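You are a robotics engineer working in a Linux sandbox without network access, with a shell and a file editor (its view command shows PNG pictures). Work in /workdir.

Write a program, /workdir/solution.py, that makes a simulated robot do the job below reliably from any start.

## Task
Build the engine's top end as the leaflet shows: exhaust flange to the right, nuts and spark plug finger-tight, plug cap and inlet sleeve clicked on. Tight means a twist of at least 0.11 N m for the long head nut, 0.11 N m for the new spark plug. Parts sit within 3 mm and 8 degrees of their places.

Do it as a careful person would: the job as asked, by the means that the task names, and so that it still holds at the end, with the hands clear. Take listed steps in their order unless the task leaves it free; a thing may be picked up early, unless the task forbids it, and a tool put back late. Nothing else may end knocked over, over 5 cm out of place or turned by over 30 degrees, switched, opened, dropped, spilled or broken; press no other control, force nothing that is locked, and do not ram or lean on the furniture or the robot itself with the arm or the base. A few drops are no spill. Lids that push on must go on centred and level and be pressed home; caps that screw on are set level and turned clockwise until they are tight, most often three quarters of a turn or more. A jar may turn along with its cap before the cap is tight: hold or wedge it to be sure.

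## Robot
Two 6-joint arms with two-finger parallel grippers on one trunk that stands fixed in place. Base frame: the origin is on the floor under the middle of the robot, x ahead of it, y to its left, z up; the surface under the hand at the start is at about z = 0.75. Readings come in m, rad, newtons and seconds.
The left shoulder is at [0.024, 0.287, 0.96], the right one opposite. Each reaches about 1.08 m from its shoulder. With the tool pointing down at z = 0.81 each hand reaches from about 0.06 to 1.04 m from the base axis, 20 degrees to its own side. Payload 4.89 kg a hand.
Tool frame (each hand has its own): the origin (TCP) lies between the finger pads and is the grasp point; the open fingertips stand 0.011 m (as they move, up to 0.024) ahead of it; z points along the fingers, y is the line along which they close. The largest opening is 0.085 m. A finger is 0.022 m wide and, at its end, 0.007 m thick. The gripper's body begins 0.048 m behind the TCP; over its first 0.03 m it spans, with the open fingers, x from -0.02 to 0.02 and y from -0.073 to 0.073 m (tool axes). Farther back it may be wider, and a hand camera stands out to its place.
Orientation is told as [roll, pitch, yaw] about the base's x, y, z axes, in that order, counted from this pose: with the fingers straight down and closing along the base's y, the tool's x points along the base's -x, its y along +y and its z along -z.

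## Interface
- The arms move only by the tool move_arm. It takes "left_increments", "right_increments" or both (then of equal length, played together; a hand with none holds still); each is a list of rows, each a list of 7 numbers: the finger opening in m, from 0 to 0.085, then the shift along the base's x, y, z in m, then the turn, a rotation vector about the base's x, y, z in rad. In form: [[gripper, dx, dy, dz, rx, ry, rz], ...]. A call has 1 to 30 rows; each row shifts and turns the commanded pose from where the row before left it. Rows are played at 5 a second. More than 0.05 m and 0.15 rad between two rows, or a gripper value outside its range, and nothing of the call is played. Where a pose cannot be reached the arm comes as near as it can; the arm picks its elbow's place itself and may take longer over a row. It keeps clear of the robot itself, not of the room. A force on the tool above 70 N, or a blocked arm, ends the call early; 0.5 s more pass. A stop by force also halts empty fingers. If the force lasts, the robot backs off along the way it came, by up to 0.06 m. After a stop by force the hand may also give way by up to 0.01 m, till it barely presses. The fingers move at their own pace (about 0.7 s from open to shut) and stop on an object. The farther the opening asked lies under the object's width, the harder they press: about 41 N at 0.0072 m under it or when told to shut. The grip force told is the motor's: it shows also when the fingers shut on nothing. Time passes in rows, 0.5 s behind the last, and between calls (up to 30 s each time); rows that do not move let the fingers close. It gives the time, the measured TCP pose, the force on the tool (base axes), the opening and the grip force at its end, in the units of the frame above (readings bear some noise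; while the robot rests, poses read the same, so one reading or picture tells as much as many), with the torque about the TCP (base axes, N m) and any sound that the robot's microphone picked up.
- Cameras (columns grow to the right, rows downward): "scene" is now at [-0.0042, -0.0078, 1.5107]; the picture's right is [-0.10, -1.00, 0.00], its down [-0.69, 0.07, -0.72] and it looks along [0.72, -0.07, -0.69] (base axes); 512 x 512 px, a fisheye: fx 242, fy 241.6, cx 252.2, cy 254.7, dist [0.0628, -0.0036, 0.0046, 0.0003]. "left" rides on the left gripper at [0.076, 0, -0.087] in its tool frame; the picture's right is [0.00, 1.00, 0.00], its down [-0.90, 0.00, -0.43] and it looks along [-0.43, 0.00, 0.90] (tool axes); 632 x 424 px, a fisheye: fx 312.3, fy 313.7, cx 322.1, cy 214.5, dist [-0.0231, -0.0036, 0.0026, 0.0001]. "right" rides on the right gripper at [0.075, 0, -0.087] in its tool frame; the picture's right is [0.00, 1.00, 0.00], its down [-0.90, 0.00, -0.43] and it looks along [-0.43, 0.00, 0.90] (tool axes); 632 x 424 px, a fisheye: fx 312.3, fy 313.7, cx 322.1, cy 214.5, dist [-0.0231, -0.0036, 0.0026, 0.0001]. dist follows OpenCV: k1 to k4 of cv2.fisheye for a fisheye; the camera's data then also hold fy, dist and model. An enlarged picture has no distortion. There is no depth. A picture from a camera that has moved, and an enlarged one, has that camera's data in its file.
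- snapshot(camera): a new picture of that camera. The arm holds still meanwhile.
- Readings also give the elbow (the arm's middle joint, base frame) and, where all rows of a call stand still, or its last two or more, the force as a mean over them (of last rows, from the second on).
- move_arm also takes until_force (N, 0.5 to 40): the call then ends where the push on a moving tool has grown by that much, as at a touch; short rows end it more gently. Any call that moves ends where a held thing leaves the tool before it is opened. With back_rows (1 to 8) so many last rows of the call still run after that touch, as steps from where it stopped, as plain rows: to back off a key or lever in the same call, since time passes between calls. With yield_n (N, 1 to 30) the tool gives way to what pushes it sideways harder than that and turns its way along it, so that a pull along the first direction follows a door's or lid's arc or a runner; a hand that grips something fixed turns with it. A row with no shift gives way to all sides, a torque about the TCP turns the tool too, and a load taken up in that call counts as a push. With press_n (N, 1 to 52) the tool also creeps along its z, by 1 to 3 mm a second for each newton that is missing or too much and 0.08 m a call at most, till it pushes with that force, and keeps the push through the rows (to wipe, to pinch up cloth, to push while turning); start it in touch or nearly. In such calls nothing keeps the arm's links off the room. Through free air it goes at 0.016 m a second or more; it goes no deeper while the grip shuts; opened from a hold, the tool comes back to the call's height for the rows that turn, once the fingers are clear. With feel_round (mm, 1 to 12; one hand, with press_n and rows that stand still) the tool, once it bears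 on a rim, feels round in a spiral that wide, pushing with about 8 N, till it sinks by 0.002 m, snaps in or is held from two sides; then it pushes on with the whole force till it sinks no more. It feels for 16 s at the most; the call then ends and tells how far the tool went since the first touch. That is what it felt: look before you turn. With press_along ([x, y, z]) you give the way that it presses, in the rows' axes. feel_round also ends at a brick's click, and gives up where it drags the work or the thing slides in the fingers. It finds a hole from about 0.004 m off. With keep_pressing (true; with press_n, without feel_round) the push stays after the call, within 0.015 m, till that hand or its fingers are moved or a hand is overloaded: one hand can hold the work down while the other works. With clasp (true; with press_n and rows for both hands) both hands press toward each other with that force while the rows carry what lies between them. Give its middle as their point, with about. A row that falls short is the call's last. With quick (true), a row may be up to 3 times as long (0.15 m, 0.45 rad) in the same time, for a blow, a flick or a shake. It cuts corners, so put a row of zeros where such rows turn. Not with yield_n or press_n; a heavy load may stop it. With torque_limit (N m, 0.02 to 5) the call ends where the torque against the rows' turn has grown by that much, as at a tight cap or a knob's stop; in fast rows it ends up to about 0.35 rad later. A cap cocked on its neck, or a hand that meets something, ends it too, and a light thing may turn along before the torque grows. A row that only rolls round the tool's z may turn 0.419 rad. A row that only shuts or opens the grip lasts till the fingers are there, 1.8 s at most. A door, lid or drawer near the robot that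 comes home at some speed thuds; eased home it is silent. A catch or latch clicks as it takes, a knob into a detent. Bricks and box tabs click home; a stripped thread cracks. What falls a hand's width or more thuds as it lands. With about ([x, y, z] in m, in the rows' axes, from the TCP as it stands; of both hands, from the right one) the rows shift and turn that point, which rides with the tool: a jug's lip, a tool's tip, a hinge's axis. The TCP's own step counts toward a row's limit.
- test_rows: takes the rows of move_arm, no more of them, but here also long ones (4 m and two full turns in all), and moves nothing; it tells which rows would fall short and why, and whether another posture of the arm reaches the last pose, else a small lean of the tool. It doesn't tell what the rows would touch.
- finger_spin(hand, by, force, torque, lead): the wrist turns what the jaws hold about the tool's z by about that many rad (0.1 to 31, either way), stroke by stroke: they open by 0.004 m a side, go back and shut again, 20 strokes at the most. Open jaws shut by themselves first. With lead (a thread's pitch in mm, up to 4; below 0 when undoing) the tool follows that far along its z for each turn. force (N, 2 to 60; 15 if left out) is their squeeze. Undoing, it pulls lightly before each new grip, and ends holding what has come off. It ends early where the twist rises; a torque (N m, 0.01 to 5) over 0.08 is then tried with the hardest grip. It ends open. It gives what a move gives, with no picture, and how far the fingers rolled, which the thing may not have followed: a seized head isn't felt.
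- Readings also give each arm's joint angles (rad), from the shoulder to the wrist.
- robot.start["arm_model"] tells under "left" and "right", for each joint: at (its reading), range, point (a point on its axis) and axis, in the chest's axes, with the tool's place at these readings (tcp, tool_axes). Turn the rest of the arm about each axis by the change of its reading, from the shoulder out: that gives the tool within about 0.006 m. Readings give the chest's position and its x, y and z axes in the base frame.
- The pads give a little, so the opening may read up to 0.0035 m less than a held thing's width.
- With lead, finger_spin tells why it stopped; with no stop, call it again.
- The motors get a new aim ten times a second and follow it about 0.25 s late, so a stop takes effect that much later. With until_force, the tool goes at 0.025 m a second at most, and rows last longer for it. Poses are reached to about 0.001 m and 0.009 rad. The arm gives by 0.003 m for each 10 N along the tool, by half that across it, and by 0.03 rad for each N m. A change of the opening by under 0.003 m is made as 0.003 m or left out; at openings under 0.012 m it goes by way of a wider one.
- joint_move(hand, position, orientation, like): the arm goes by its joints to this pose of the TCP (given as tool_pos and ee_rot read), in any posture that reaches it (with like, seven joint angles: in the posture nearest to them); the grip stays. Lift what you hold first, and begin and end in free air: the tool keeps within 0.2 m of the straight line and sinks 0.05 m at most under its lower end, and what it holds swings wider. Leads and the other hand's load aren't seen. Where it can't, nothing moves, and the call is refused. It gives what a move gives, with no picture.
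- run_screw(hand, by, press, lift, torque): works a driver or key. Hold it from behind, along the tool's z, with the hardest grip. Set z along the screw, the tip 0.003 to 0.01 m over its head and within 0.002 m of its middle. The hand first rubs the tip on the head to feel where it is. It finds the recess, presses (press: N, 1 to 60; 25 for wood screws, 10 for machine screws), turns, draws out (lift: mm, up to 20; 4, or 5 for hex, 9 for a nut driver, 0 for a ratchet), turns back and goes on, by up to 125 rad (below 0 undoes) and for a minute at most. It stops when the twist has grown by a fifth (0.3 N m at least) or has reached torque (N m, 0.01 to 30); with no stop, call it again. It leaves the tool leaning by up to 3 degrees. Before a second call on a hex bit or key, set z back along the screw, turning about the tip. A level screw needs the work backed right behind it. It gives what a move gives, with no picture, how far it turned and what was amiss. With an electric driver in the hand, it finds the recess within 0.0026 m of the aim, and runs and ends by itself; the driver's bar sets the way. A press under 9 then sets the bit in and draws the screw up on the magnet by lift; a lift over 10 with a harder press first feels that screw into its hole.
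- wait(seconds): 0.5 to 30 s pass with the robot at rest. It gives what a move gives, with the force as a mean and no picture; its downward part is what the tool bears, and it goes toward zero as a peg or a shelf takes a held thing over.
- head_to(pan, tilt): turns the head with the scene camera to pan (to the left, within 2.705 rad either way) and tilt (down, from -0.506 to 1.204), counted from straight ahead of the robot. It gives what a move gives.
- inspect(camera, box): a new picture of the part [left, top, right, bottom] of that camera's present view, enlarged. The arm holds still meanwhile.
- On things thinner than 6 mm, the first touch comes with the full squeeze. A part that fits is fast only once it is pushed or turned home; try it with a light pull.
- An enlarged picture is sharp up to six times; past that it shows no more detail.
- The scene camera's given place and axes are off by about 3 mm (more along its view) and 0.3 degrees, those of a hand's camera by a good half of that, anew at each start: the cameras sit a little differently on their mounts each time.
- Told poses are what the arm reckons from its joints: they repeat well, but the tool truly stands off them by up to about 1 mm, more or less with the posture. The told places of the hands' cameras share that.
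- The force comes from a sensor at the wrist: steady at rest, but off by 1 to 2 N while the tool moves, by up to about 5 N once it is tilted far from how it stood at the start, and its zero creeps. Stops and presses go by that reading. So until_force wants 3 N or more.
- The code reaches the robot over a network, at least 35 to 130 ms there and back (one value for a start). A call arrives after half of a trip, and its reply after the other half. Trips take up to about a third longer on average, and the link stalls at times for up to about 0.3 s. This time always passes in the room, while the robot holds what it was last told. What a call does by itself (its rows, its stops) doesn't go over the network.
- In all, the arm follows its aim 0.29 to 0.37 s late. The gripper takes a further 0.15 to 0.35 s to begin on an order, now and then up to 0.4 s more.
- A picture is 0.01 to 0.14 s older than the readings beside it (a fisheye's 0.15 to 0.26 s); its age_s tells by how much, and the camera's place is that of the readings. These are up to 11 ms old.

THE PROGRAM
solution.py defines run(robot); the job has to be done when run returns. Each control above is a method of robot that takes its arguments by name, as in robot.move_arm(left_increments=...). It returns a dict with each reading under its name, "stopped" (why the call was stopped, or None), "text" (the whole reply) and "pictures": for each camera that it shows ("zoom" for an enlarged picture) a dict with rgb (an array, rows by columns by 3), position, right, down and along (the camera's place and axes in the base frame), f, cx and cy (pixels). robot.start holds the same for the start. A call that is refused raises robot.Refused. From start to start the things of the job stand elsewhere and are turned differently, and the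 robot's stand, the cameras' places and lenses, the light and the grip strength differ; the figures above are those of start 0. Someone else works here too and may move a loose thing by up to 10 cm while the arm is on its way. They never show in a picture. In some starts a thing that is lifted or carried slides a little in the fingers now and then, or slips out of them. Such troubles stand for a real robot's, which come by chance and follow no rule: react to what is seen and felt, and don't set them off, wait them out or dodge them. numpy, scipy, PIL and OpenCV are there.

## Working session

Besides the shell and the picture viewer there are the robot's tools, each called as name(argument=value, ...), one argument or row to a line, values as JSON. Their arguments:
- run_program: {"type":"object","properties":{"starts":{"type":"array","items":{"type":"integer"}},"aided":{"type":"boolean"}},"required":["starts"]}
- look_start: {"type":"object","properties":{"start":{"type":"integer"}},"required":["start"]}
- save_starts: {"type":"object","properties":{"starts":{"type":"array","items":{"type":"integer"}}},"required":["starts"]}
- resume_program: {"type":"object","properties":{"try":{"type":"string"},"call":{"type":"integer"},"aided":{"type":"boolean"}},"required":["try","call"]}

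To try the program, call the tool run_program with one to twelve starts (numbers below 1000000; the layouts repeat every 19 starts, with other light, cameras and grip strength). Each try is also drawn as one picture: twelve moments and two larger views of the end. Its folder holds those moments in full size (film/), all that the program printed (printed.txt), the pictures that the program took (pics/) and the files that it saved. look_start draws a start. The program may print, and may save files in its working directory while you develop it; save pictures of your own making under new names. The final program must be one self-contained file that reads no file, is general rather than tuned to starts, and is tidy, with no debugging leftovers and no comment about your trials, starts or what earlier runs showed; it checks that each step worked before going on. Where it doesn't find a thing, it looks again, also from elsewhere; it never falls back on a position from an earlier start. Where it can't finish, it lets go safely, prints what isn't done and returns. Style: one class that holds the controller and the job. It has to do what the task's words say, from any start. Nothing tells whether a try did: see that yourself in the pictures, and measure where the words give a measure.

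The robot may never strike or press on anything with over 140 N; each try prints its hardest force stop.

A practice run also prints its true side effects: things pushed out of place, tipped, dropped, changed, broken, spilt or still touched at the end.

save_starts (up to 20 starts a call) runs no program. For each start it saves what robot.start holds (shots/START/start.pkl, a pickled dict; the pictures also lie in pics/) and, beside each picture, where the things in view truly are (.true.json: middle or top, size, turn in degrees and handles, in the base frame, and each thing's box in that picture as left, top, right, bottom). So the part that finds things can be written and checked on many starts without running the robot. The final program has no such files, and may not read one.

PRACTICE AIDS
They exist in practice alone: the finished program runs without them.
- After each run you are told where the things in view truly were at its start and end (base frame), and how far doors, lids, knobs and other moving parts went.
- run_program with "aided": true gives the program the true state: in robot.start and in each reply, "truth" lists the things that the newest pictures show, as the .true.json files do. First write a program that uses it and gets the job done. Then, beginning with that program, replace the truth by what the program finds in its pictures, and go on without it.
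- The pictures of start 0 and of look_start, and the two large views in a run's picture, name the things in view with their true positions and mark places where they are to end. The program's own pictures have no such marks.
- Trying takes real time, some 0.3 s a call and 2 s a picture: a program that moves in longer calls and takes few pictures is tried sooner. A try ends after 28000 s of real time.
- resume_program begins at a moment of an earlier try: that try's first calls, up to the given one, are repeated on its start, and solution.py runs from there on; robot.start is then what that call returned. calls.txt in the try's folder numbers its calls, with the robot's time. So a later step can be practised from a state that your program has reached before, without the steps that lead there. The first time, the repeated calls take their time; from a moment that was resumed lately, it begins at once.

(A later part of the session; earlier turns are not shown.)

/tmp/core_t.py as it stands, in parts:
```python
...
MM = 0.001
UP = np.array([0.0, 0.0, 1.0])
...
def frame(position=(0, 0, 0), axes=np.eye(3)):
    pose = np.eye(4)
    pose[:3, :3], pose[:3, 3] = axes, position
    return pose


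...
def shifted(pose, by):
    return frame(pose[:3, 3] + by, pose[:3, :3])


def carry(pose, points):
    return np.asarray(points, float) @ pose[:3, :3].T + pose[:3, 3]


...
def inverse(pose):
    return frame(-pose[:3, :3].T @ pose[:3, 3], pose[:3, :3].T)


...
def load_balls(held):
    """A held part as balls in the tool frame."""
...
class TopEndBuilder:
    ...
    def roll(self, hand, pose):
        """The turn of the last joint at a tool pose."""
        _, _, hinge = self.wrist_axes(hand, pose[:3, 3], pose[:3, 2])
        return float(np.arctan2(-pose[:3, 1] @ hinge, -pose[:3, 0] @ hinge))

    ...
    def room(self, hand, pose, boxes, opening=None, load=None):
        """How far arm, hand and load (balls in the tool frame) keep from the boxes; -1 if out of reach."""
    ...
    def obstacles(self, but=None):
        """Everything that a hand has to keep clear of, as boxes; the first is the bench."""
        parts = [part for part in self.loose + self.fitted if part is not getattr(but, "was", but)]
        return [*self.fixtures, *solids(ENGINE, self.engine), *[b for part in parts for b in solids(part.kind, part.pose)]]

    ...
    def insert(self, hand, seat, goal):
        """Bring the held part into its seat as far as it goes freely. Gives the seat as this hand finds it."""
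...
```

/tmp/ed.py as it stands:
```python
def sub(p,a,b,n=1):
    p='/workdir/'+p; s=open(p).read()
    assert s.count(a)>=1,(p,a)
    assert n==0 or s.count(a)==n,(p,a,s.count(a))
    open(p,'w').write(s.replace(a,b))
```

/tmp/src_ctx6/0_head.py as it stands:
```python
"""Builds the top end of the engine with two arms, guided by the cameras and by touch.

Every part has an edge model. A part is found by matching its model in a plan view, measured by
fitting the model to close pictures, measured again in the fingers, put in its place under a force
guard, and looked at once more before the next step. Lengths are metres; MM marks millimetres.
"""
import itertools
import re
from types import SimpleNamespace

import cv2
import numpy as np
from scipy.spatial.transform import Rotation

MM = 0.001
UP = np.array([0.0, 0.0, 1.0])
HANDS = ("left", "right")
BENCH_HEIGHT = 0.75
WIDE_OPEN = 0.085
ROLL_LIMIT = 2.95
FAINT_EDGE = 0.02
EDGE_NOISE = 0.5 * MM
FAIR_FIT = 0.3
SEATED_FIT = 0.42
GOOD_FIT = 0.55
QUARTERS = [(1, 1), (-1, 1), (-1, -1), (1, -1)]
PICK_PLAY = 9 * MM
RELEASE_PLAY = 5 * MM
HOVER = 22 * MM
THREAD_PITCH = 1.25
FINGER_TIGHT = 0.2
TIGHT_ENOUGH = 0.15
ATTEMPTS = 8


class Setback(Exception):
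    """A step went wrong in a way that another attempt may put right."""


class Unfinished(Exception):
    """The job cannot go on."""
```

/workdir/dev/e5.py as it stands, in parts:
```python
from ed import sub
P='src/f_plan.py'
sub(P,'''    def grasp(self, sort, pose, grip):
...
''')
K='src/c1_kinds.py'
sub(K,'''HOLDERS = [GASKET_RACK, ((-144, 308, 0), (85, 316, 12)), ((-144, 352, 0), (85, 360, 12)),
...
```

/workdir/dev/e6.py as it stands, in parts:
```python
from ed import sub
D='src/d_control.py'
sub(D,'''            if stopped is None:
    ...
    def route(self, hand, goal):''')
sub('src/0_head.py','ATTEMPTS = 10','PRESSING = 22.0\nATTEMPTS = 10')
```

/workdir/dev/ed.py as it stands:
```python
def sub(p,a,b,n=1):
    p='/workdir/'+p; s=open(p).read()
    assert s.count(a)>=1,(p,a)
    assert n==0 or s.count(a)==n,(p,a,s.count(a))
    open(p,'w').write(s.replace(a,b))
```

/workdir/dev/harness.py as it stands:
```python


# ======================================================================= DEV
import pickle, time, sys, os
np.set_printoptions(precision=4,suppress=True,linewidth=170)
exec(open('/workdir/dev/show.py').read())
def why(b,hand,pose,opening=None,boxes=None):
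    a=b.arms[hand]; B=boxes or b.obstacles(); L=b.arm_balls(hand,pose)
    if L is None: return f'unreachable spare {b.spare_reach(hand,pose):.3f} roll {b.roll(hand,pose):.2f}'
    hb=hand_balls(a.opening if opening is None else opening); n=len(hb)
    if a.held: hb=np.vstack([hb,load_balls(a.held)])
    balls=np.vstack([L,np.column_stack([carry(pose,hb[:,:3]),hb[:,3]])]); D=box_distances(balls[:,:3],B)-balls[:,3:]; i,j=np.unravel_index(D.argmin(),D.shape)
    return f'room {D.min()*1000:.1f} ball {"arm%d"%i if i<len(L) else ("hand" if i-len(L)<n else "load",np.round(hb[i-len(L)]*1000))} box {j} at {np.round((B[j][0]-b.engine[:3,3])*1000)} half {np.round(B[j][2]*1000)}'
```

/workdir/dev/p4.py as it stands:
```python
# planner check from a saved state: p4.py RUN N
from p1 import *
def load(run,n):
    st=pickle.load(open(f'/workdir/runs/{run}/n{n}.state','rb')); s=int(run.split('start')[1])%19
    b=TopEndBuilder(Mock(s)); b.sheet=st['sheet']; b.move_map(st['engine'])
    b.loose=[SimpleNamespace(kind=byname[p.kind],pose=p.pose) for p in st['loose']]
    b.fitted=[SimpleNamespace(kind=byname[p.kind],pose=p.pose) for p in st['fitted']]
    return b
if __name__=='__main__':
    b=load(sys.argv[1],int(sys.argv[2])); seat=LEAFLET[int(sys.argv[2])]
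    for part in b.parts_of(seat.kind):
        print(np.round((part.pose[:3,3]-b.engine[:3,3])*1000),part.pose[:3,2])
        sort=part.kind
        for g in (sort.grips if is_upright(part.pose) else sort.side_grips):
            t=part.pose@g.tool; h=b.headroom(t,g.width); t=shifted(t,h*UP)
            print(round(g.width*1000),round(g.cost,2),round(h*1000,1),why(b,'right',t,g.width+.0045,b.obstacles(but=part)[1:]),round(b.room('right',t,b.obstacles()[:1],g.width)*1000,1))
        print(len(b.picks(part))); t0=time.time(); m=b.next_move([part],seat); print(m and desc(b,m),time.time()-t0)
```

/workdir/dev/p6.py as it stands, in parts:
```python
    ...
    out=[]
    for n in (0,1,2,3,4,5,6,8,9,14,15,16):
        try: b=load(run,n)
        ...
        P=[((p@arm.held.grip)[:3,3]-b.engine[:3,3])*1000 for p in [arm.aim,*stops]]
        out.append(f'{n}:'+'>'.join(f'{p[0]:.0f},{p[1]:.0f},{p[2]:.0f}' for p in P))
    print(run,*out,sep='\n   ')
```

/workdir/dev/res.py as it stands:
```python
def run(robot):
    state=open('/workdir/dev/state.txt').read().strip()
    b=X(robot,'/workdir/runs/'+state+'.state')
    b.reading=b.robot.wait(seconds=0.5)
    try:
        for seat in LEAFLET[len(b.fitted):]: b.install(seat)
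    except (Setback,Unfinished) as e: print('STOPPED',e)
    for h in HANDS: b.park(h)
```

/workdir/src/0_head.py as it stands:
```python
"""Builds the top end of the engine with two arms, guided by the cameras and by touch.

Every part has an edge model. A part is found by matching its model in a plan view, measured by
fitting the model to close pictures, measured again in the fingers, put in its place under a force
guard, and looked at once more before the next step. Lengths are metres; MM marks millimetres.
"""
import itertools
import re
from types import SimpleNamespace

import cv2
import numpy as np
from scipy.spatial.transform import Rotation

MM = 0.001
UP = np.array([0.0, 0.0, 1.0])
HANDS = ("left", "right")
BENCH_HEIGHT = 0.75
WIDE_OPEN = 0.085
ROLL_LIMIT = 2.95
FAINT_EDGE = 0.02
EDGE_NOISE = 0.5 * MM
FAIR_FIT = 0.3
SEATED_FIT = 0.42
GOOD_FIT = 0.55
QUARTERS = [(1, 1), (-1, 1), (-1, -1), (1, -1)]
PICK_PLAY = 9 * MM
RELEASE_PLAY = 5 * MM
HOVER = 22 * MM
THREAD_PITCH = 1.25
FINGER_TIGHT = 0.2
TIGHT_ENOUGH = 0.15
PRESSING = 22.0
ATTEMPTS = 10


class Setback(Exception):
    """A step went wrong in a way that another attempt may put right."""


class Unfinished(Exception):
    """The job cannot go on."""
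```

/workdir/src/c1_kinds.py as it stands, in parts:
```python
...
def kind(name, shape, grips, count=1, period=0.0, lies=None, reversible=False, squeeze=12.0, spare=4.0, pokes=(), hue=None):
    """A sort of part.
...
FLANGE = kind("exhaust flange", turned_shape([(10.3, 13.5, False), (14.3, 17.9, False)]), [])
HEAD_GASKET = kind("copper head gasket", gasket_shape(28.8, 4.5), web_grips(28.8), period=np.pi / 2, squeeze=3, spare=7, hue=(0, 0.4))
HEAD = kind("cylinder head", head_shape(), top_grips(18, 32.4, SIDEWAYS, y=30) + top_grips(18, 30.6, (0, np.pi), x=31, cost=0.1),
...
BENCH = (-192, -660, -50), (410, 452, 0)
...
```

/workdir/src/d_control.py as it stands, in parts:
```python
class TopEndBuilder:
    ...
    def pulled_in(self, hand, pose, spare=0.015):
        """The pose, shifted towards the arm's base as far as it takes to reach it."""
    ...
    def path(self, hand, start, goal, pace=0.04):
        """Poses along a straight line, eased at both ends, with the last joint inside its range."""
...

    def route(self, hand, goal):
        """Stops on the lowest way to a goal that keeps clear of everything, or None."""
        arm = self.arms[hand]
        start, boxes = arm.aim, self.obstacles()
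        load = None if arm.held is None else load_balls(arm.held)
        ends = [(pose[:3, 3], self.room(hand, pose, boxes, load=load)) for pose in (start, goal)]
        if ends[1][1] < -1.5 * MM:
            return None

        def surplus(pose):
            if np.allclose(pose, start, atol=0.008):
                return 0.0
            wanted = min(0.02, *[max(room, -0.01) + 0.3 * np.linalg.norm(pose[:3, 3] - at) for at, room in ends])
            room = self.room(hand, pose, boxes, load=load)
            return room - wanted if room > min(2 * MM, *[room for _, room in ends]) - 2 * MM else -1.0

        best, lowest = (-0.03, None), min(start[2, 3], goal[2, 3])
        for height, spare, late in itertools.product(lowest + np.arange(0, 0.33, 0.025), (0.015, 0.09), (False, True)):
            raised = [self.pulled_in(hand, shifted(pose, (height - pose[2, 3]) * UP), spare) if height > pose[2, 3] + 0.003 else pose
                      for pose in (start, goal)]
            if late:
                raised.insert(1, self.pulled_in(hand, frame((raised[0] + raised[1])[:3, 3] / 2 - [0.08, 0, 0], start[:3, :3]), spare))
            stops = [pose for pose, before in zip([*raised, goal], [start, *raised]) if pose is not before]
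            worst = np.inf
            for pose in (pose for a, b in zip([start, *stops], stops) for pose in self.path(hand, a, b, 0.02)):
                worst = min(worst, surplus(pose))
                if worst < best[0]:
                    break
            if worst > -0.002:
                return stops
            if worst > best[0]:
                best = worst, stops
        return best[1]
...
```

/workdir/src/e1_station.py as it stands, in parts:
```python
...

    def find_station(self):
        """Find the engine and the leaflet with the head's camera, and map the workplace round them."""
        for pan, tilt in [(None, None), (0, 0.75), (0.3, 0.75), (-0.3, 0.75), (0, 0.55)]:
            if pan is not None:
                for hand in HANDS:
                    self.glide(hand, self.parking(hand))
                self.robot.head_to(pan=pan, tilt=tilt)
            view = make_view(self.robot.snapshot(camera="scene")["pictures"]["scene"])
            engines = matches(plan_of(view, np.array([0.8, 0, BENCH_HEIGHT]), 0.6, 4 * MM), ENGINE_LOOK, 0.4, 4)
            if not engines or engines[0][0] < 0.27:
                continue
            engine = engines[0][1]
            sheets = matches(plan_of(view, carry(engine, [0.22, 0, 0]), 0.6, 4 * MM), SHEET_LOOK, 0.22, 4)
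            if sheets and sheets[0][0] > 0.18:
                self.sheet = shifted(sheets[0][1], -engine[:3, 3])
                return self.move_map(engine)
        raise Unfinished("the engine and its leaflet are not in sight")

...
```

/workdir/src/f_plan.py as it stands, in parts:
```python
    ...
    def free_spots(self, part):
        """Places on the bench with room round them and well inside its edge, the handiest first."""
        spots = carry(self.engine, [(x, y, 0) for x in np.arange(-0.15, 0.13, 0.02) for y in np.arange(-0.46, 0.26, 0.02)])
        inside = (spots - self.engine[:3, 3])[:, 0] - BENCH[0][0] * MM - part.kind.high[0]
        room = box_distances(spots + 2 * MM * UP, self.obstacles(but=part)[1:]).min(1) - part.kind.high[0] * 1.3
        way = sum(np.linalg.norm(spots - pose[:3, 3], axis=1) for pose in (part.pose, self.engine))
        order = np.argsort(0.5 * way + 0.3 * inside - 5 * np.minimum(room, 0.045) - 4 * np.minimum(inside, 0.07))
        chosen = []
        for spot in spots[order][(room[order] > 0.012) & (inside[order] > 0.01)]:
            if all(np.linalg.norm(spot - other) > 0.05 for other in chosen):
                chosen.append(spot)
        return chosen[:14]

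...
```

```bash
cd /workdir/dev; cat > /tmp/e.py <<'EOF'
import sys; sys.path.insert(0,'/workdir/dev')
from ed import sub
sub('src/d_control.py','''    def route(self, hand, goal):
        """Stops on the lowest way to a goal that keeps clear of everything, or None."""
''','''    def ways(self, hand, goal):
        """Lists of stops that lead to a goal. Low ones come first, and those that keep a load back from the bench's edge."""
        arm = self.arms[hand]
        start, found = arm.aim, []
        for rise, spare, detour in itertools.product(np.arange(0, 0.33, 0.025), (0.015, 0.09), (None, 0.0, 0.08)):
            height = min(start[2, 3], goal[2, 3]) + rise
            raised = [self.pulled_in(hand, shifted(pose, (height - pose[2, 3]) * UP), spare) if height > pose[2, 3] + 0.003 else pose
                      for pose in (start, goal)]
            if detour is not None:
                raised.insert(1, self.pulled_in(hand, frame((raised[0] + raised[1])[:3, 3] / 2 - [detour, 0, 0], start[:3, :3]), spare))
            stops = [pose for pose, before in zip([*raised, goal], [start, *raised]) if pose is not before]
            inside = [min(self.inside_edge((pose @ arm.held.grip)[:3, 3]), 0.13) if arm.held else 0 for pose in (start, *stops)]
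            found.append((rise + 2 * (min(inside[0], inside[-1]) - min(inside)), stops))
        return [stops for _, stops in sorted(found, key=lambda way: way[0])]

    def route(self, hand, goal):
        """The stops of the first way to a goal that keeps clear of everything, or None."""
''')
sub('src/d_control.py','''        best, lowest = (-0.03, None), min(start[2, 3], goal[2, 3])
        for height, spare, late in itertools.product(lowest + np.arange(0, 0.33, 0.025), (0.015, 0.09), (False, True)):
            raised = [self.pulled_in(hand, shifted(pose, (height - pose[2, 3]) * UP), spare) if height > pose[2, 3] + 0.003 else pose
                      for pose in (start, goal)]
            if late:
                raised.insert(1, self.pulled_in(hand, frame((raised[0] + raised[1])[:3, 3] / 2 - [0.08, 0, 0], start[:3, :3]), spare))
            stops = [pose for pose, before in zip([*raised, goal], [start, *raised]) if pose is not before]
            worst = np.inf
''','''        best = -0.03, None
        for stops in self.ways(hand, goal):
            worst = np.inf
''')
sub('src/e1_station.py','''    def find_station(self):''','''    def inside_edge(self, points):
        """How far points lie behind the bench's front edge."""
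        return carry(inverse(self.engine), points)[..., 0] - BENCH[0][0] * MM

    def find_station(self):''')
sub('src/f_plan.py','''        inside = (spots - self.engine[:3, 3])[:, 0] - BENCH[0][0] * MM - part.kind.high[0]''','''        inside = self.inside_edge(spots) - part.kind.high[0]''')
sub('src/c1_kinds.py','period=np.pi / 2, squeeze=3, spare=7, hue=(0, 0.4))','period=np.pi / 2, squeeze=7, spare=7, hue=(0, 0.4))')
EOF
python3 /tmp/e.py; time python3 p6.py 036_start30 036_start45 036_start47
```

```text
036_start30
   0:72,-272,28>72,-272,128>-33,32,175
   1:-139,-102,28>-139,-102,128>-56,-73,151>33,-32,175
   2:32,336,40>32,336,140>-64,133,162>0,-70,185
   3:-52,190,28>-52,190,178>-67,-53,185
   4:-92,334,40>-92,334,165>-67,-53,185
036_start45
   0:-158,-197,28>-181,-75,102>-32,33,175
   1:130,-119,28>130,-119,128>32,-33,175
   2:32,338,40>-20,223,113>53,67,185
   3:-88,160,28>-88,160,178>53,-67,185
   4:-92,336,40>-3,100,185
   5:64,178,28>56,173,128>0,70,185
   6:-33,-148,40>-33,-148,190>33,32,190>33,32,175
   8:-78,-148,40>-78,-148,165>-33,-32,175
   9:14,-148,40>14,-148,165>32,-33,175
   15:50,-220,28>50,-220,103>-55,-110,160>0,0,216
   16:-26,-363,28>-134,-182,52>-82,0,75
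036_start47
   0:-138,-426,28>-174,-192,102>-33,32,175
   1:141,-30,28>141,-30,128>33,-32,175
   2:30,334,40>25,334,365>-71,64,365>70,0,185
   3:-108,218,28>-108,218,153>70,0,185
   4:-92,336,40>-92,336,140>70,0,185
   5:76,198,28>76,198,153>70,0,185
   6:14,-148,40>14,-148,190>32,33,190>32,33,175
   8:-31,-148,40>-31,-148,165>-32,-33,175
   9:-124,-148,40>-124,-148,165>33,-32,175
   14:-110,-240,28>-110,-240,203>0,0,203>0,0,161
   15:10,-240,28>10,-240,128>0,0,216
   16:-37,-377,28>-139,-189,52>-82,-0,75
real	1m8.810s
user	1m8.142s
sys	0m0.227s
```

```bash
cd /workdir/dev; cat > /tmp/e.py <<'EOF'
import sys; sys.path.insert(0,'/workdir/dev')
from ed import sub
sub('src/d_control.py','''        start, found = arm.aim, []
        for rise, spare, detour in itertools.product(np.arange(0, 0.33, 0.025), (0.015, 0.09), (None, 0.0, 0.08)):
            height = min(start[2, 3], goal[2, 3]) + rise
            raised = [self.pulled_in(hand, shifted(pose, (height - pose[2, 3]) * UP), spare) if height > pose[2, 3] + 0.003 else pose
                      for pose in (start, goal)]
''','''        start, found = arm.aim, []

        def lack(pose):
            return max(EDGE_MARGIN - self.inside_edge((pose @ arm.held.grip)[:3, 3]), 0) if arm.held else 0

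        for rise, spare, detour, inward in itertools.product(np.arange(0, 0.33, 0.025), (0.015, 0.09), (None, 0.0, 0.08), {0, lack(start)}):
            height = min(start[2, 3], goal[2, 3]) + rise
            raised = [self.pulled_in(hand, shifted(pose, [by, 0, height - pose[2, 3]]), spare) if height > pose[2, 3] + 0.003 else pose
                      for pose, by in ((start, inward), (goal, 0))]
''')
sub('src/d_control.py','''            inside = [min(self.inside_edge((pose @ arm.held.grip)[:3, 3]), 0.13) if arm.held else 0 for pose in (start, *stops)]
            found.append((rise + 2 * (min(inside[0], inside[-1]) - min(inside)), stops))
''','''            found.append((rise + 25 * max(map(lack, stops[:-1]), default=0) ** 2, stops))
''')
sub('src/0_head.py','HOVER = 22 * MM\n','HOVER = 22 * MM\nEDGE_MARGIN = 0.12\n')
EOF
python3 /tmp/e.py; sed -i "s/for p in P))/for p in P)+f'  {time.time()-t0:.1f}s')/" p6.py; time python3 p6.py 036_start30 036_start45 036_start47
```

```text
036_start30
   0:72,-272,28>72,-272,128>-33,32,175  1.1s
   1:-139,-102,28>-72,-102,128>33,-32,175  0.6s
   2:32,336,40>32,336,140>-64,133,162>0,-70,185  3.9s
   3:-52,190,28>-52,190,178>-67,-53,185  1.6s
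   4:-92,334,40>-72,334,140>-69,141,163>-67,-53,185  1.4s
036_start45
   0:-158,-197,28>-72,-197,128>-92,-85,152>-32,33,175  1.0s
   1:130,-119,28>130,-119,128>32,-33,175  0.5s
   2:32,338,40>-20,223,113>53,67,185  0.5s
   3:-88,160,28>-72,160,178>53,-67,185  1.9s
   4:-92,336,40>-3,100,185  0.1s
   5:64,178,28>56,173,128>0,70,185  0.7s
   6:-33,-148,40>-33,-148,190>33,32,190>33,32,175  0.7s
   8:-78,-148,40>-72,-148,165>-33,-32,175  0.8s
   9:14,-148,40>14,-148,165>32,-33,175  0.7s
   15:50,-220,28>50,-220,103>-55,-110,160>0,0,216  0.7s
   16:-26,-363,28>-134,-182,52>-82,0,75  0.5s
036_start47
   0:-138,-426,28>-72,-426,153>-75,-197,164>-33,32,175  1.4s
   1:141,-30,28>141,-30,128>33,-32,175  0.4s
   2:30,334,40>25,334,365>-71,64,365>70,0,185  3.1s
   3:-108,218,28>-72,218,153>70,0,185  2.0s
   4:-92,336,40>-72,336,140>70,0,185  1.8s
   5:76,198,28>76,198,153>70,0,185  0.8s
   6:14,-148,40>14,-148,190>32,33,190>32,33,175  0.6s
   8:-31,-148,40>-31,-148,115>-111,-93,145>-32,-33,175  0.5s
   9:-124,-148,40>-72,-148,165>33,-32,175  1.1s
   14:-110,-240,28>-72,-240,178>0,0,178>0,0,161  1.7s
   15:10,-240,28>10,-240,103>-75,-120,160>0,0,216  0.8s
   16:-37,-377,28>-139,-189,52>-82,-0,75  0.6s
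real	1m12.048s
user	1m11.796s
sys	0m0.237s
```

```bash
cd /workdir/dev; sed -e 's/for n in (0,1,2,3,4,5,6,8,9,14,15,16)/for n in (2,)/' p6.py > /tmp/p7.py; cat >> /tmp/p7.py <<'EOF'
g=asides[0] if asides else hover
print(hand,b.roll(hand,arm.aim),b.roll(hand,g),why(b,hand,arm.aim),why(b,hand,g))
for stops in b.ways(hand,g)[:60:4]:
    ps=[p for a,c in zip([arm.aim,*stops],stops) for p in b.path(hand,a,c,.02)]
    r=[b.room(hand,p,b.obstacles(),load=load_balls(arm.held)) for p in ps]; r[:6]=[9]*6; i=int(np.argmin(r))
    print([np.round((p[:3,3]-b.engine[:3,3])*1000).tolist() for p in stops],i,len(ps),why(b,hand,ps[i]))
EOF
cp /tmp/p7.py p7.py; python3 p7.py 036_start47
```

```text
036_start47
   2:30,334,40>25,334,365>-71,64,365>70,0,185  3.3s
left 1.460552948007901 0.26751255489415104 room 10.2 ball arm3 box 9 at [207. 980. 375.] half [ 242.  520. 1125.] room 32.4 ball ('load', array([ 44., -63.,  17.,   1.])) box 22 at [ 33. -32.  77.] half [ 4.  4. 76.]
[[70.0, 36.0, 203.0]] 17 26 room -0.7 ball ('load', array([ 44., -63.,  17.,   1.])) box 19 at [32. 33. 77.] half [ 4.  4. 76.]
[[32.0, 185.0, 131.0], [70.0, 36.0, 203.0]] 22 30 room 8.7 ball ('load', array([ 44., -45.,  17.,   1.])) box 19 at [32. 33. 77.] half [ 4.  4. 76.]
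[[-6.0, 334.0, 83.0], [-48.0, 185.0, 143.0], [70.0, 36.0, 203.0]] 21 31 room 4.8 ball ('load', array([ 44., -80.,  17.,   1.])) box 19 at [32. 33. 77.] half [ 4.  4. 76.]
[[-6.0, 334.0, 108.0], [70.0, 36.0, 203.0]] 9 29 room 2.5 ball arm3 box 9 at [207. 980. 375.] half [ 242.  520. 1125.]
[[-6.0, 334.0, 108.0], [32.0, 185.0, 156.0], [70.0, 36.0, 203.0]] 7 34 room 2.4 ball arm3 box 9 at [207. 980. 375.] half [ 242.  520. 1125.]
[[-6.0, 334.0, 133.0], [-48.0, 185.0, 168.0], [70.0, 36.0, 203.0]] 6 34 room 10.7 ball arm3 box 9 at [207. 980. 375.] half [ 242.  520. 1125.]
[[-6.0, 334.0, 158.0], [70.0, 36.0, 203.0]] 12 32 room 2.4 ball arm3 box 9 at [207. 980. 375.] half [ 242.  520. 1125.]
[[-6.0, 334.0, 158.0], [32.0, 185.0, 181.0], [70.0, 36.0, 203.0]] 11 37 room 2.3 ball arm3 box 9 at [207. 980. 375.] half [ 242.  520. 1125.]
[[-6.0, 334.0, 183.0], [-48.0, 185.0, 193.0], [70.0, 36.0, 203.0]] 6 38 room 10.2 ball arm3 box 9 at [207. 980. 375.] half [ 242.  520. 1125.]
[[-6.0, 334.0, 208.0], [70.0, 36.0, 208.0], [70.0, 36.0, 203.0]] 16 38 room 2.4 ball arm3 box 9 at [207. 980. 375.] half [ 242.  520. 1125.]
[[-6.0, 334.0, 208.0], [2.0, 198.0, 208.0], [11.0, 63.0, 208.0], [70.0, 36.0, 203.0]] 14 45 room 7.9 ball arm3 box 9 at [207. 980. 375.] half [ 242.  520. 1125.]
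[[-6.0, 334.0, 233.0], [-48.0, 185.0, 233.0], [70.0, 36.0, 233.0], [70.0, 36.0, 203.0]] 6 45 room 10.2 ball arm3 box 9 at [207. 980. 375.] half [ 242.  520. 1125.]
[[-6.0, 334.0, 258.0], [65.0, 38.0, 258.0], [70.0, 36.0, 203.0]] 20 44 room 2.8 ball arm3 box 9 at [207. 980. 375.] half [ 242.  520. 1125.]
[[-6.0, 334.0, 258.0], [-7.0, 203.0, 258.0], [-7.0, 71.0, 258.0], [70.0, 36.0, 203.0]] 17 51 room 9.2 ball arm3 box 9 at [207. 980. 375.] half [ 242.  520. 1125.]
[[-6.0, 334.0, 283.0], [-55.0, 188.0, 283.0], [56.0, 42.0, 283.0], [70.0, 36.0, 203.0]] 6 52 room 10.2 ball arm3 box 9 at [207. 980. 375.] half [ 242.  520. 1125.]
```

```bash
cd /workdir/dev; cat > /tmp/e.py <<'EOF'
import sys; sys.path.insert(0,'/workdir/dev')
from ed import sub
sub('src/d_control.py','''        """Lists of stops that lead to a goal. Low ones come first, and those that keep a load back from the bench's edge."""''',
'''        """Lists of stops that lead to a goal, by rising cost: for height, and for taking a load near the bench's edge."""''')
sub('src/d_control.py','''        return [stops for _, stops in sorted(found, key=lambda way: way[0])]''','''        return sorted(found, key=lambda way: way[0])''')
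sub('src/d_control.py','''        """The stops of the first way to a goal that keeps clear of everything, or None."""''','''        """The stops of the way to a goal that is best for cost and for room, or None if there is no clear one."""''')
sub('src/d_control.py','''            wanted = min(0.02, *[max(room, -0.01) + 0.3 * np.linalg.norm(pose[:3, 3] - at) for at, room in ends])''','''            wanted = min(0.02, *[max(room, -0.01) + 0.3 * np.linalg.norm(pose[:3, 3] - at) for at, room in ends]) - 2 * MM''')
sub('src/d_control.py','''        best = -0.03, None
        for stops in self.ways(hand, goal):
            worst = np.inf
            for pose in (pose for a, b in zip([start, *stops], stops) for pose in self.path(hand, a, b, 0.02)):
                worst = min(worst, surplus(pose))
                if worst < best[0]:
                    break
            if worst > -0.002:
                return stops
            if worst > best[0]:
                best = worst, stops
        return best[1]
''','''        best = -0.06, None
        for cost, stops in self.ways(hand, goal):
            merit = -0.03 * cost
            for pose in (pose for a, b in zip([start, *stops], stops) for pose in self.path(hand, a, b, 0.02)):
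                if merit <= best[0]:
                    break
                merit = min(merit, surplus(pose) - 0.03 * cost)
            if merit > best[0]:
                best = merit, stops
        return best[1]
''')
EOF
python3 /tmp/e.py; time python3 p6.py 036_start30 036_start47
```

```text
036_start30
   0:72,-272,28>72,-272,128>-33,32,175  1.2s
   1:-139,-102,28>-72,-102,103>-70,-89,139>33,-32,175  0.9s
   2:32,336,40>32,336,140>-64,133,162>0,-70,185  1.2s
   3:-52,190,28>-52,190,178>-67,-53,185  1.7s
   4:-92,334,40>-72,334,140>-69,141,163>-67,-53,185  1.8s
036_start47
   0:-138,-426,28>-72,-426,153>-75,-197,164>-33,32,175  1.9s
   1:141,-30,28>141,-30,128>33,-32,175  0.6s
   2:30,334,40>30,334,115>-12,185,150>70,0,185  0.8s
   3:-108,218,28>-72,218,153>70,0,185  2.7s
   4:-92,336,40>-72,336,140>70,0,185  2.4s
   5:76,198,28>76,198,153>70,0,185  1.1s
   6:14,-148,40>14,-148,190>32,33,190>32,33,175  0.8s
   8:-31,-148,40>-31,-148,90>-111,-93,133>-32,-33,175  0.7s
   9:-124,-148,40>-72,-148,165>33,-32,175  1.4s
   14:-110,-240,28>-72,-240,178>0,0,178>0,0,161  2.0s
   15:10,-240,28>10,-240,78>-75,-120,147>0,0,216  0.8s
   16:-37,-377,28>-139,-189,52>-82,-0,75  1.0s
real	0m48.095s
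user	0m48.056s
sys	0m0.147s
```

```bash
cd /workdir; f(){ grep -v make_out runs/036_start$1/printed.txt | grep -B$3 -A$4 "$2" | cut -c1-210; }; echo "## 43"; f 43 "cannot be taken hold" 16 12; echo "## 45"; f 45 "not as it was seen" 8 8; echo "## 48"; f 48 "cannot be made out" 12 22
```

```text
## 43
    fit 117_washer_check_grip q 0.83 d [ 0.3 -0.7  0.3] t [-0.   0.1  0. ]
    fit 118_engine_engine_in q 0.88 d [ 0.8 -1.   0. ] t [0. 0. 0.]
    fit 119_washer_check_grip q 0.96 d [-0.1 -0.1  0.1] t [-0.   0.4  0. ]
 586.4 #288 r settled [ 0.  -0.2 -0.4]: tcp [ 38.5 -38.9 176. ] part [ 33.2 -33.8 155.1] F [ 0.4 -0.6 -0.2] gap 18.7/17.5 
 587.9 #289 r until_force=5: tcp [ 38.6 -38.9 170.1] part [ 33.3 -33.8 149.2] F [ 0.6 -0.5  0.3] gap 18.7/18.0 
    fit 120_washer_check_grip q 0.77 d [-0.1  0.2  0. ] t [ 0.   0.2 -0. ]
 589.7 #291 r jaws 23.7: tcp [ 38.6 -38.9 170.2] part [ 33.5 -33.7 149.3] F [ 0.5 -0.9  0. ] gap 24.0/0.1 
    fit 121_engine_engine_in q 0.88 d [-0.4  0.7  0.2] t [-0. -0. -0.]
    fit 122_washer_fit_in_seat q 0.49 d [-0.5  0.4  0.4] t [ 0.   0.1 -0. ]
    fit 123_washer_fit_in_seat q 0.50 d [ 0.1 -0.1 -1.3] t [0.1 0.  0. ]
    fit 124_washer_fit_in_seat q 0.46 d [ 0.6 -0.5 -5.8] t [ 0. -0. -0.]
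    fit 126_engine_engine_in q 0.77 d [-0.9 -0.3  0.1] t [-0. -0. -0.]
    fit 127_washer_fit_in_seat q 0.63 d [ 0.2 -0.3 -0. ] t [-0.  -0.1 -0. ]
    fit 128_washer_fit_in_seat q 0.62 d [ 0.5 -0.1 -3.2] t [ 0.  -0.1 -0. ]
    fit 129_washer_fit_in_seat q 0.72 d [ 0.9  0.6 -7.4] t [-0.1  0.1  0. ]
  SEAT head washer (array([0.9, 0.6, 2.6]), np.float64(0.1))
Trying again: the head washer cannot be taken hold of again.
 616.7 #300 r jaws 90.1: tcp [ 45.9 -24.5 239.4] F [ 0.4 -0.4 -0.5] gap 85.1/0.0 
    fit 130_engine_engine_in q 0.87 d [-0.6  0.7  0.1] t [ 0. -0.  0.]
    fit 131_washer_fit_in_seat q 0.48 d [-0.5  0.5  0.5] t [-0.  0. -0.]
    fit 132_washer_fit_in_seat q 0.51 d [ 0.1 -0.  -1.1] t [0. 0. 0.]
    fit 133_washer_fit_in_seat q 0.49 d [ 0.6 -0.5 -5.8] t [0. 0. 0.]
    fit 135_engine_engine_in q 0.74 d [-0.8 -0.4  0.1] t [-0. -0. -0.]
    fit 136_washer_fit_in_seat q 0.62 d [ 0.2 -0.4 -0. ] t [-0.  -0.1 -0. ]
    fit 137_washer_fit_in_seat q 0.62 d [ 0.5 -0.2 -3.3] t [ 0.  -0.2 -0. ]
    fit 138_washer_fit_in_seat q 0.66 d [ 0.9  0.7 -7.4] t [-0.1  0.1 -0. ]
  SEAT head washer (array([ 0.2, -0.4, -0. ]), np.float64(0.1))
STATE n10 call 307 clock 643.2
===== 10 long head nut
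## 45
    fit 204_nut_check_grip q 0.63 d [0.3 0.  0.3] t [ 0.   0.4 -0. ]
    fit 205_nut_check_grip q 0.67 d [-0.1 -0.1  0. ] t [ 0.   0.1 -0. ]
1364.2 #466 r until_force=3: tcp [  83.9 -201.3   22.9] part [  89.8 -180.4   -1.4] F [ 1.1  1.6 -1.9] gap 15.2/39.7 stopped in row 10 (right hand): FORCE
1367.0 #468 r jaws 20.2: tcp [  84.  -201.1   24.1] part [  89.9 -180.2   -0.2] F [ 1.3  2.1 -2.6] gap 20.0/0.1 
    stock 206 at [  90. -180.] + -
    fit 207_nut_measure q 0.55 d [ 0.4  0.2 -0. ] t [-0.  0. -0.]
  pick long head nut right at [  90.2 -179.1   12. ] lean 0 w 13/22 cost 0.3 -> seat
    fit 208_nut_measure q 0.00 d [-0.  0. -0.] t [ 0.  0. -0.]
Trying again: the long head nut is not as it was seen.
1381.1 #476 r jaws 27.0: tcp [  90.6 -178.8   59.9] F [ 0.4  1.9 -0.6] gap 27.2/0.0 
    stock 209 at [  90. -179.] + nut[57, -239]2.7 - nut[90, -179]2.7
    fit 210_nut_measure q 0.00 d [0. 0. 0.] t [0. 0. 0.]
    stock 211 at [  57. -239.] + -
    fit 212_nut_measure q 0.45 d [0.2 0.  0. ] t [ 0.  -0.   0.1]
  pick long head nut right at [  57.5 -240.7   12. ] lean 0 w 13/22 cost 0.6 -> seat
    fit 213_nut_measure q 0.70 d [-0.2 -0.1 -0.2] t [-0.  -0.   0.3]
1396.2 #487 r until_force=6: tcp [  58.  -239.8   38.6] F [ 0.1  1.9 -0.7] gap 22.5/0.1 
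## 48
 222.3 #81 r until_force=6: tcp [104.5 -16.7  28.3] F [0.6 0.9 1.3] gap 20.4/0.1 
 225.2 #83 r jaws -0.5: tcp [104.6 -16.8  28.4] F [0.9 1.  1.1] gap 11.6/30.7 
    fit 029_dowel_check_grip q 0.89 d [-0.3 -0.  -0.1] t [-0.   0.2 -0. ]
    fit 030_engine_engine_in q 0.73 d [-0.8 -0.5 -0. ] t [-0.  0. -0.]
    fit 031_dowel_check_grip q 0.88 d [-0.3 -0.1 -0.2] t [-0.   0.2 -0. ]
 236.2 #92 r settled [ 0.4 -0.6 -0. ]: tcp [ 32.6 -45.9 184.1] part [ 31.9 -33.4 155.5] F [0.5 0.5 1.1] gap 11.6/30.8 
 238.7 #93 r until_force=5: tcp [ 33.  -45.6 163.3] part [ 32.4 -33.1 134.7] F [0.9 0.6 1.1] gap 11.6/30.6 stopped in row 10 (right hand): FORCE
 251.5 #94 r press_n=8 feel_round=3: tcp [ 32.9 -45.8  83.8] part [ 32.3 -33.3  55.2] F [0.7 0.6 1. ] gap 11.6/31.3 
 253.8 #95 r until_force=5: tcp [ 33.1 -45.9  76.4] part [ 32.5 -33.4  47.8] F [0.4 0.7 2.3] gap 11.6/30.9 stopped in row 7 (right hand): FORCE
    fit 032_dowel_check_grip q 0.27 d [0.4 0.  0.2] t [ 0.  -0.2  0. ]
    fit 033_dowel_check_grip q 0.27 d [0.4 0.  0.3] t [ 0.  -0.2  0. ]
    fit 034_dowel_check_grip q 0.27 d [0.3 0.  0.4] t [ 0.  -0.3  0. ]
Trying again: the hollow dowel cannot be made out in the fingers.
 269.9 #101 r until_force=3: tcp [104.4 -15.7  28.6] part [104.1  -3.3  -0. ] F [0.9 0.4 1.3] gap 11.6/31.0 stopped in row 26 (right hand): FORCE
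 272.9 #103 r jaws 16.6: tcp [104.1 -15.7  29.3] part [103.8  -3.3   0.7] F [0.6 0.7 1.3] gap 16.8/0.1 
    stock 035 at [104.  -4.] + nut[82, -125]1.6 -
    fit 036_dowel_measure q 0.84 d [-0.1  0.1 -0. ] t [ 0. -0.  0.]
  pick hollow dowel right at [103.5  -2.7   8. ] lean 26 w 12/20 cost 1.7 -> seat
    fit 037_dowel_measure q 0.87 d [-0.4 -0.3 -0.1] t [ 0. -0.  0.]
 290.1 #111 r until_force=6: tcp [105.4 -13.1  29.8] F [0.  0.7 1.1] gap 20.4/0.0 
 292.9 #113 r jaws -0.5: tcp [105.3 -13.1  29.9] F [0.4 0.8 1.4] gap 11.6/30.6 
    fit 038_dowel_check_grip q 0.82 d [-0.3 -0.4 -0.2] t [-0.   0.2 -0. ]
    fit 039_engine_engine_in q 0.67 d [-0.7 -0.5 -0. ] t [ 0.  0. -0.]
    fit 040_dowel_check_grip q 0.87 d [-0.1 -0.3 -0.1] t [-0.  0. -0.]
 304.0 #122 r settled [0.  0.3 0.2]: tcp [ 34.7 -42.1 185.7] part [ 32.1 -32.8 155.7] F [0.2 0.4 1. ] gap 11.6/30.8 
 306.6 #123 r until_force=5: tcp [ 35.1 -42.7 161.6] part [ 32.5 -33.4 131.6] F [0.5 0.2 0.8] gap 11.6/31.2 stopped in row 10 (right hand): FORCE
 319.5 #124 r press_n=8 feel_round=3: tcp [ 35.  -42.7  83.2] part [ 32.5 -33.4  53.1] F [4.1 0.7 2.2] gap 11.6/30.2 
 321.5 #125 r until_force=5: tcp [ 34.9 -42.7  77.9] part [ 32.3 -33.4  47.9] F [1.5 0.6 1.6] gap 11.6/30.9 stopped in row 6 (right hand): FORCE
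    fit 041_dowel_check_grip q 0.54 d [0. 0. 0.] t [ 0. -0.  0.]
    fit 042_dowel_check_grip q 0.54 d [-0.   0.   0.1] t [ 0. -0.  0.]
    fit 043_dowel_check_grip q 0.52 d [-0.1  0.   0.3] t [ 0.  -0.2  0. ]
 323.5 #127 r jaws 16.6: tcp [ 33.9 -42.5  77.9] part [ 31.3 -33.1  47.9] F [0.9 0.6 0.7] gap 16.4/0.1 
    fit 044_engine_engine_in q 0.72 d [-0.4  0.5  0. ] t [-0.  0.  0.]
    fit 045_dowel_fit_in_seat q 0.50 d [-0.2  0.1  0.1] t [-0.1 -0.1  0. ]
    fit 046_dowel_fit_in_seat q 0.57 d [ 0.1 -0.  -0.3] t [ 0.  0. -0.]
```

```bash
cd /workdir; ls; cat build.sh; wc -l src/*.py
```

```text
__pycache__
build.sh
dev
pics
runs
shots
solution.py
src
start0
truth.py
#!/bin/bash
# build.sh            -> final solution.py
# build.sh dev/x.py   -> solution.py = sources + dev harness + xbase + x.py
cd /workdir
cat src/*.py > /tmp/core.py
if [ -n "$1" ]; then cat /tmp/core.py dev/harness.py dev/xbase.py "$1" > solution.py; else cp /tmp/core.py solution.py; fi
python3 -m py_compile solution.py && wc -l solution.py
    45 src/0_head.py
   238 src/a_geo.py
    85 src/b_space.py
   360 src/c1_kinds.py
   190 src/c2_find.py
   305 src/d_control.py
    79 src/e1_station.py
    74 src/e2_survey.py
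   110 src/f_plan.py
   193 src/g_handle.py
   279 src/h_fit.py
  1958 total
```

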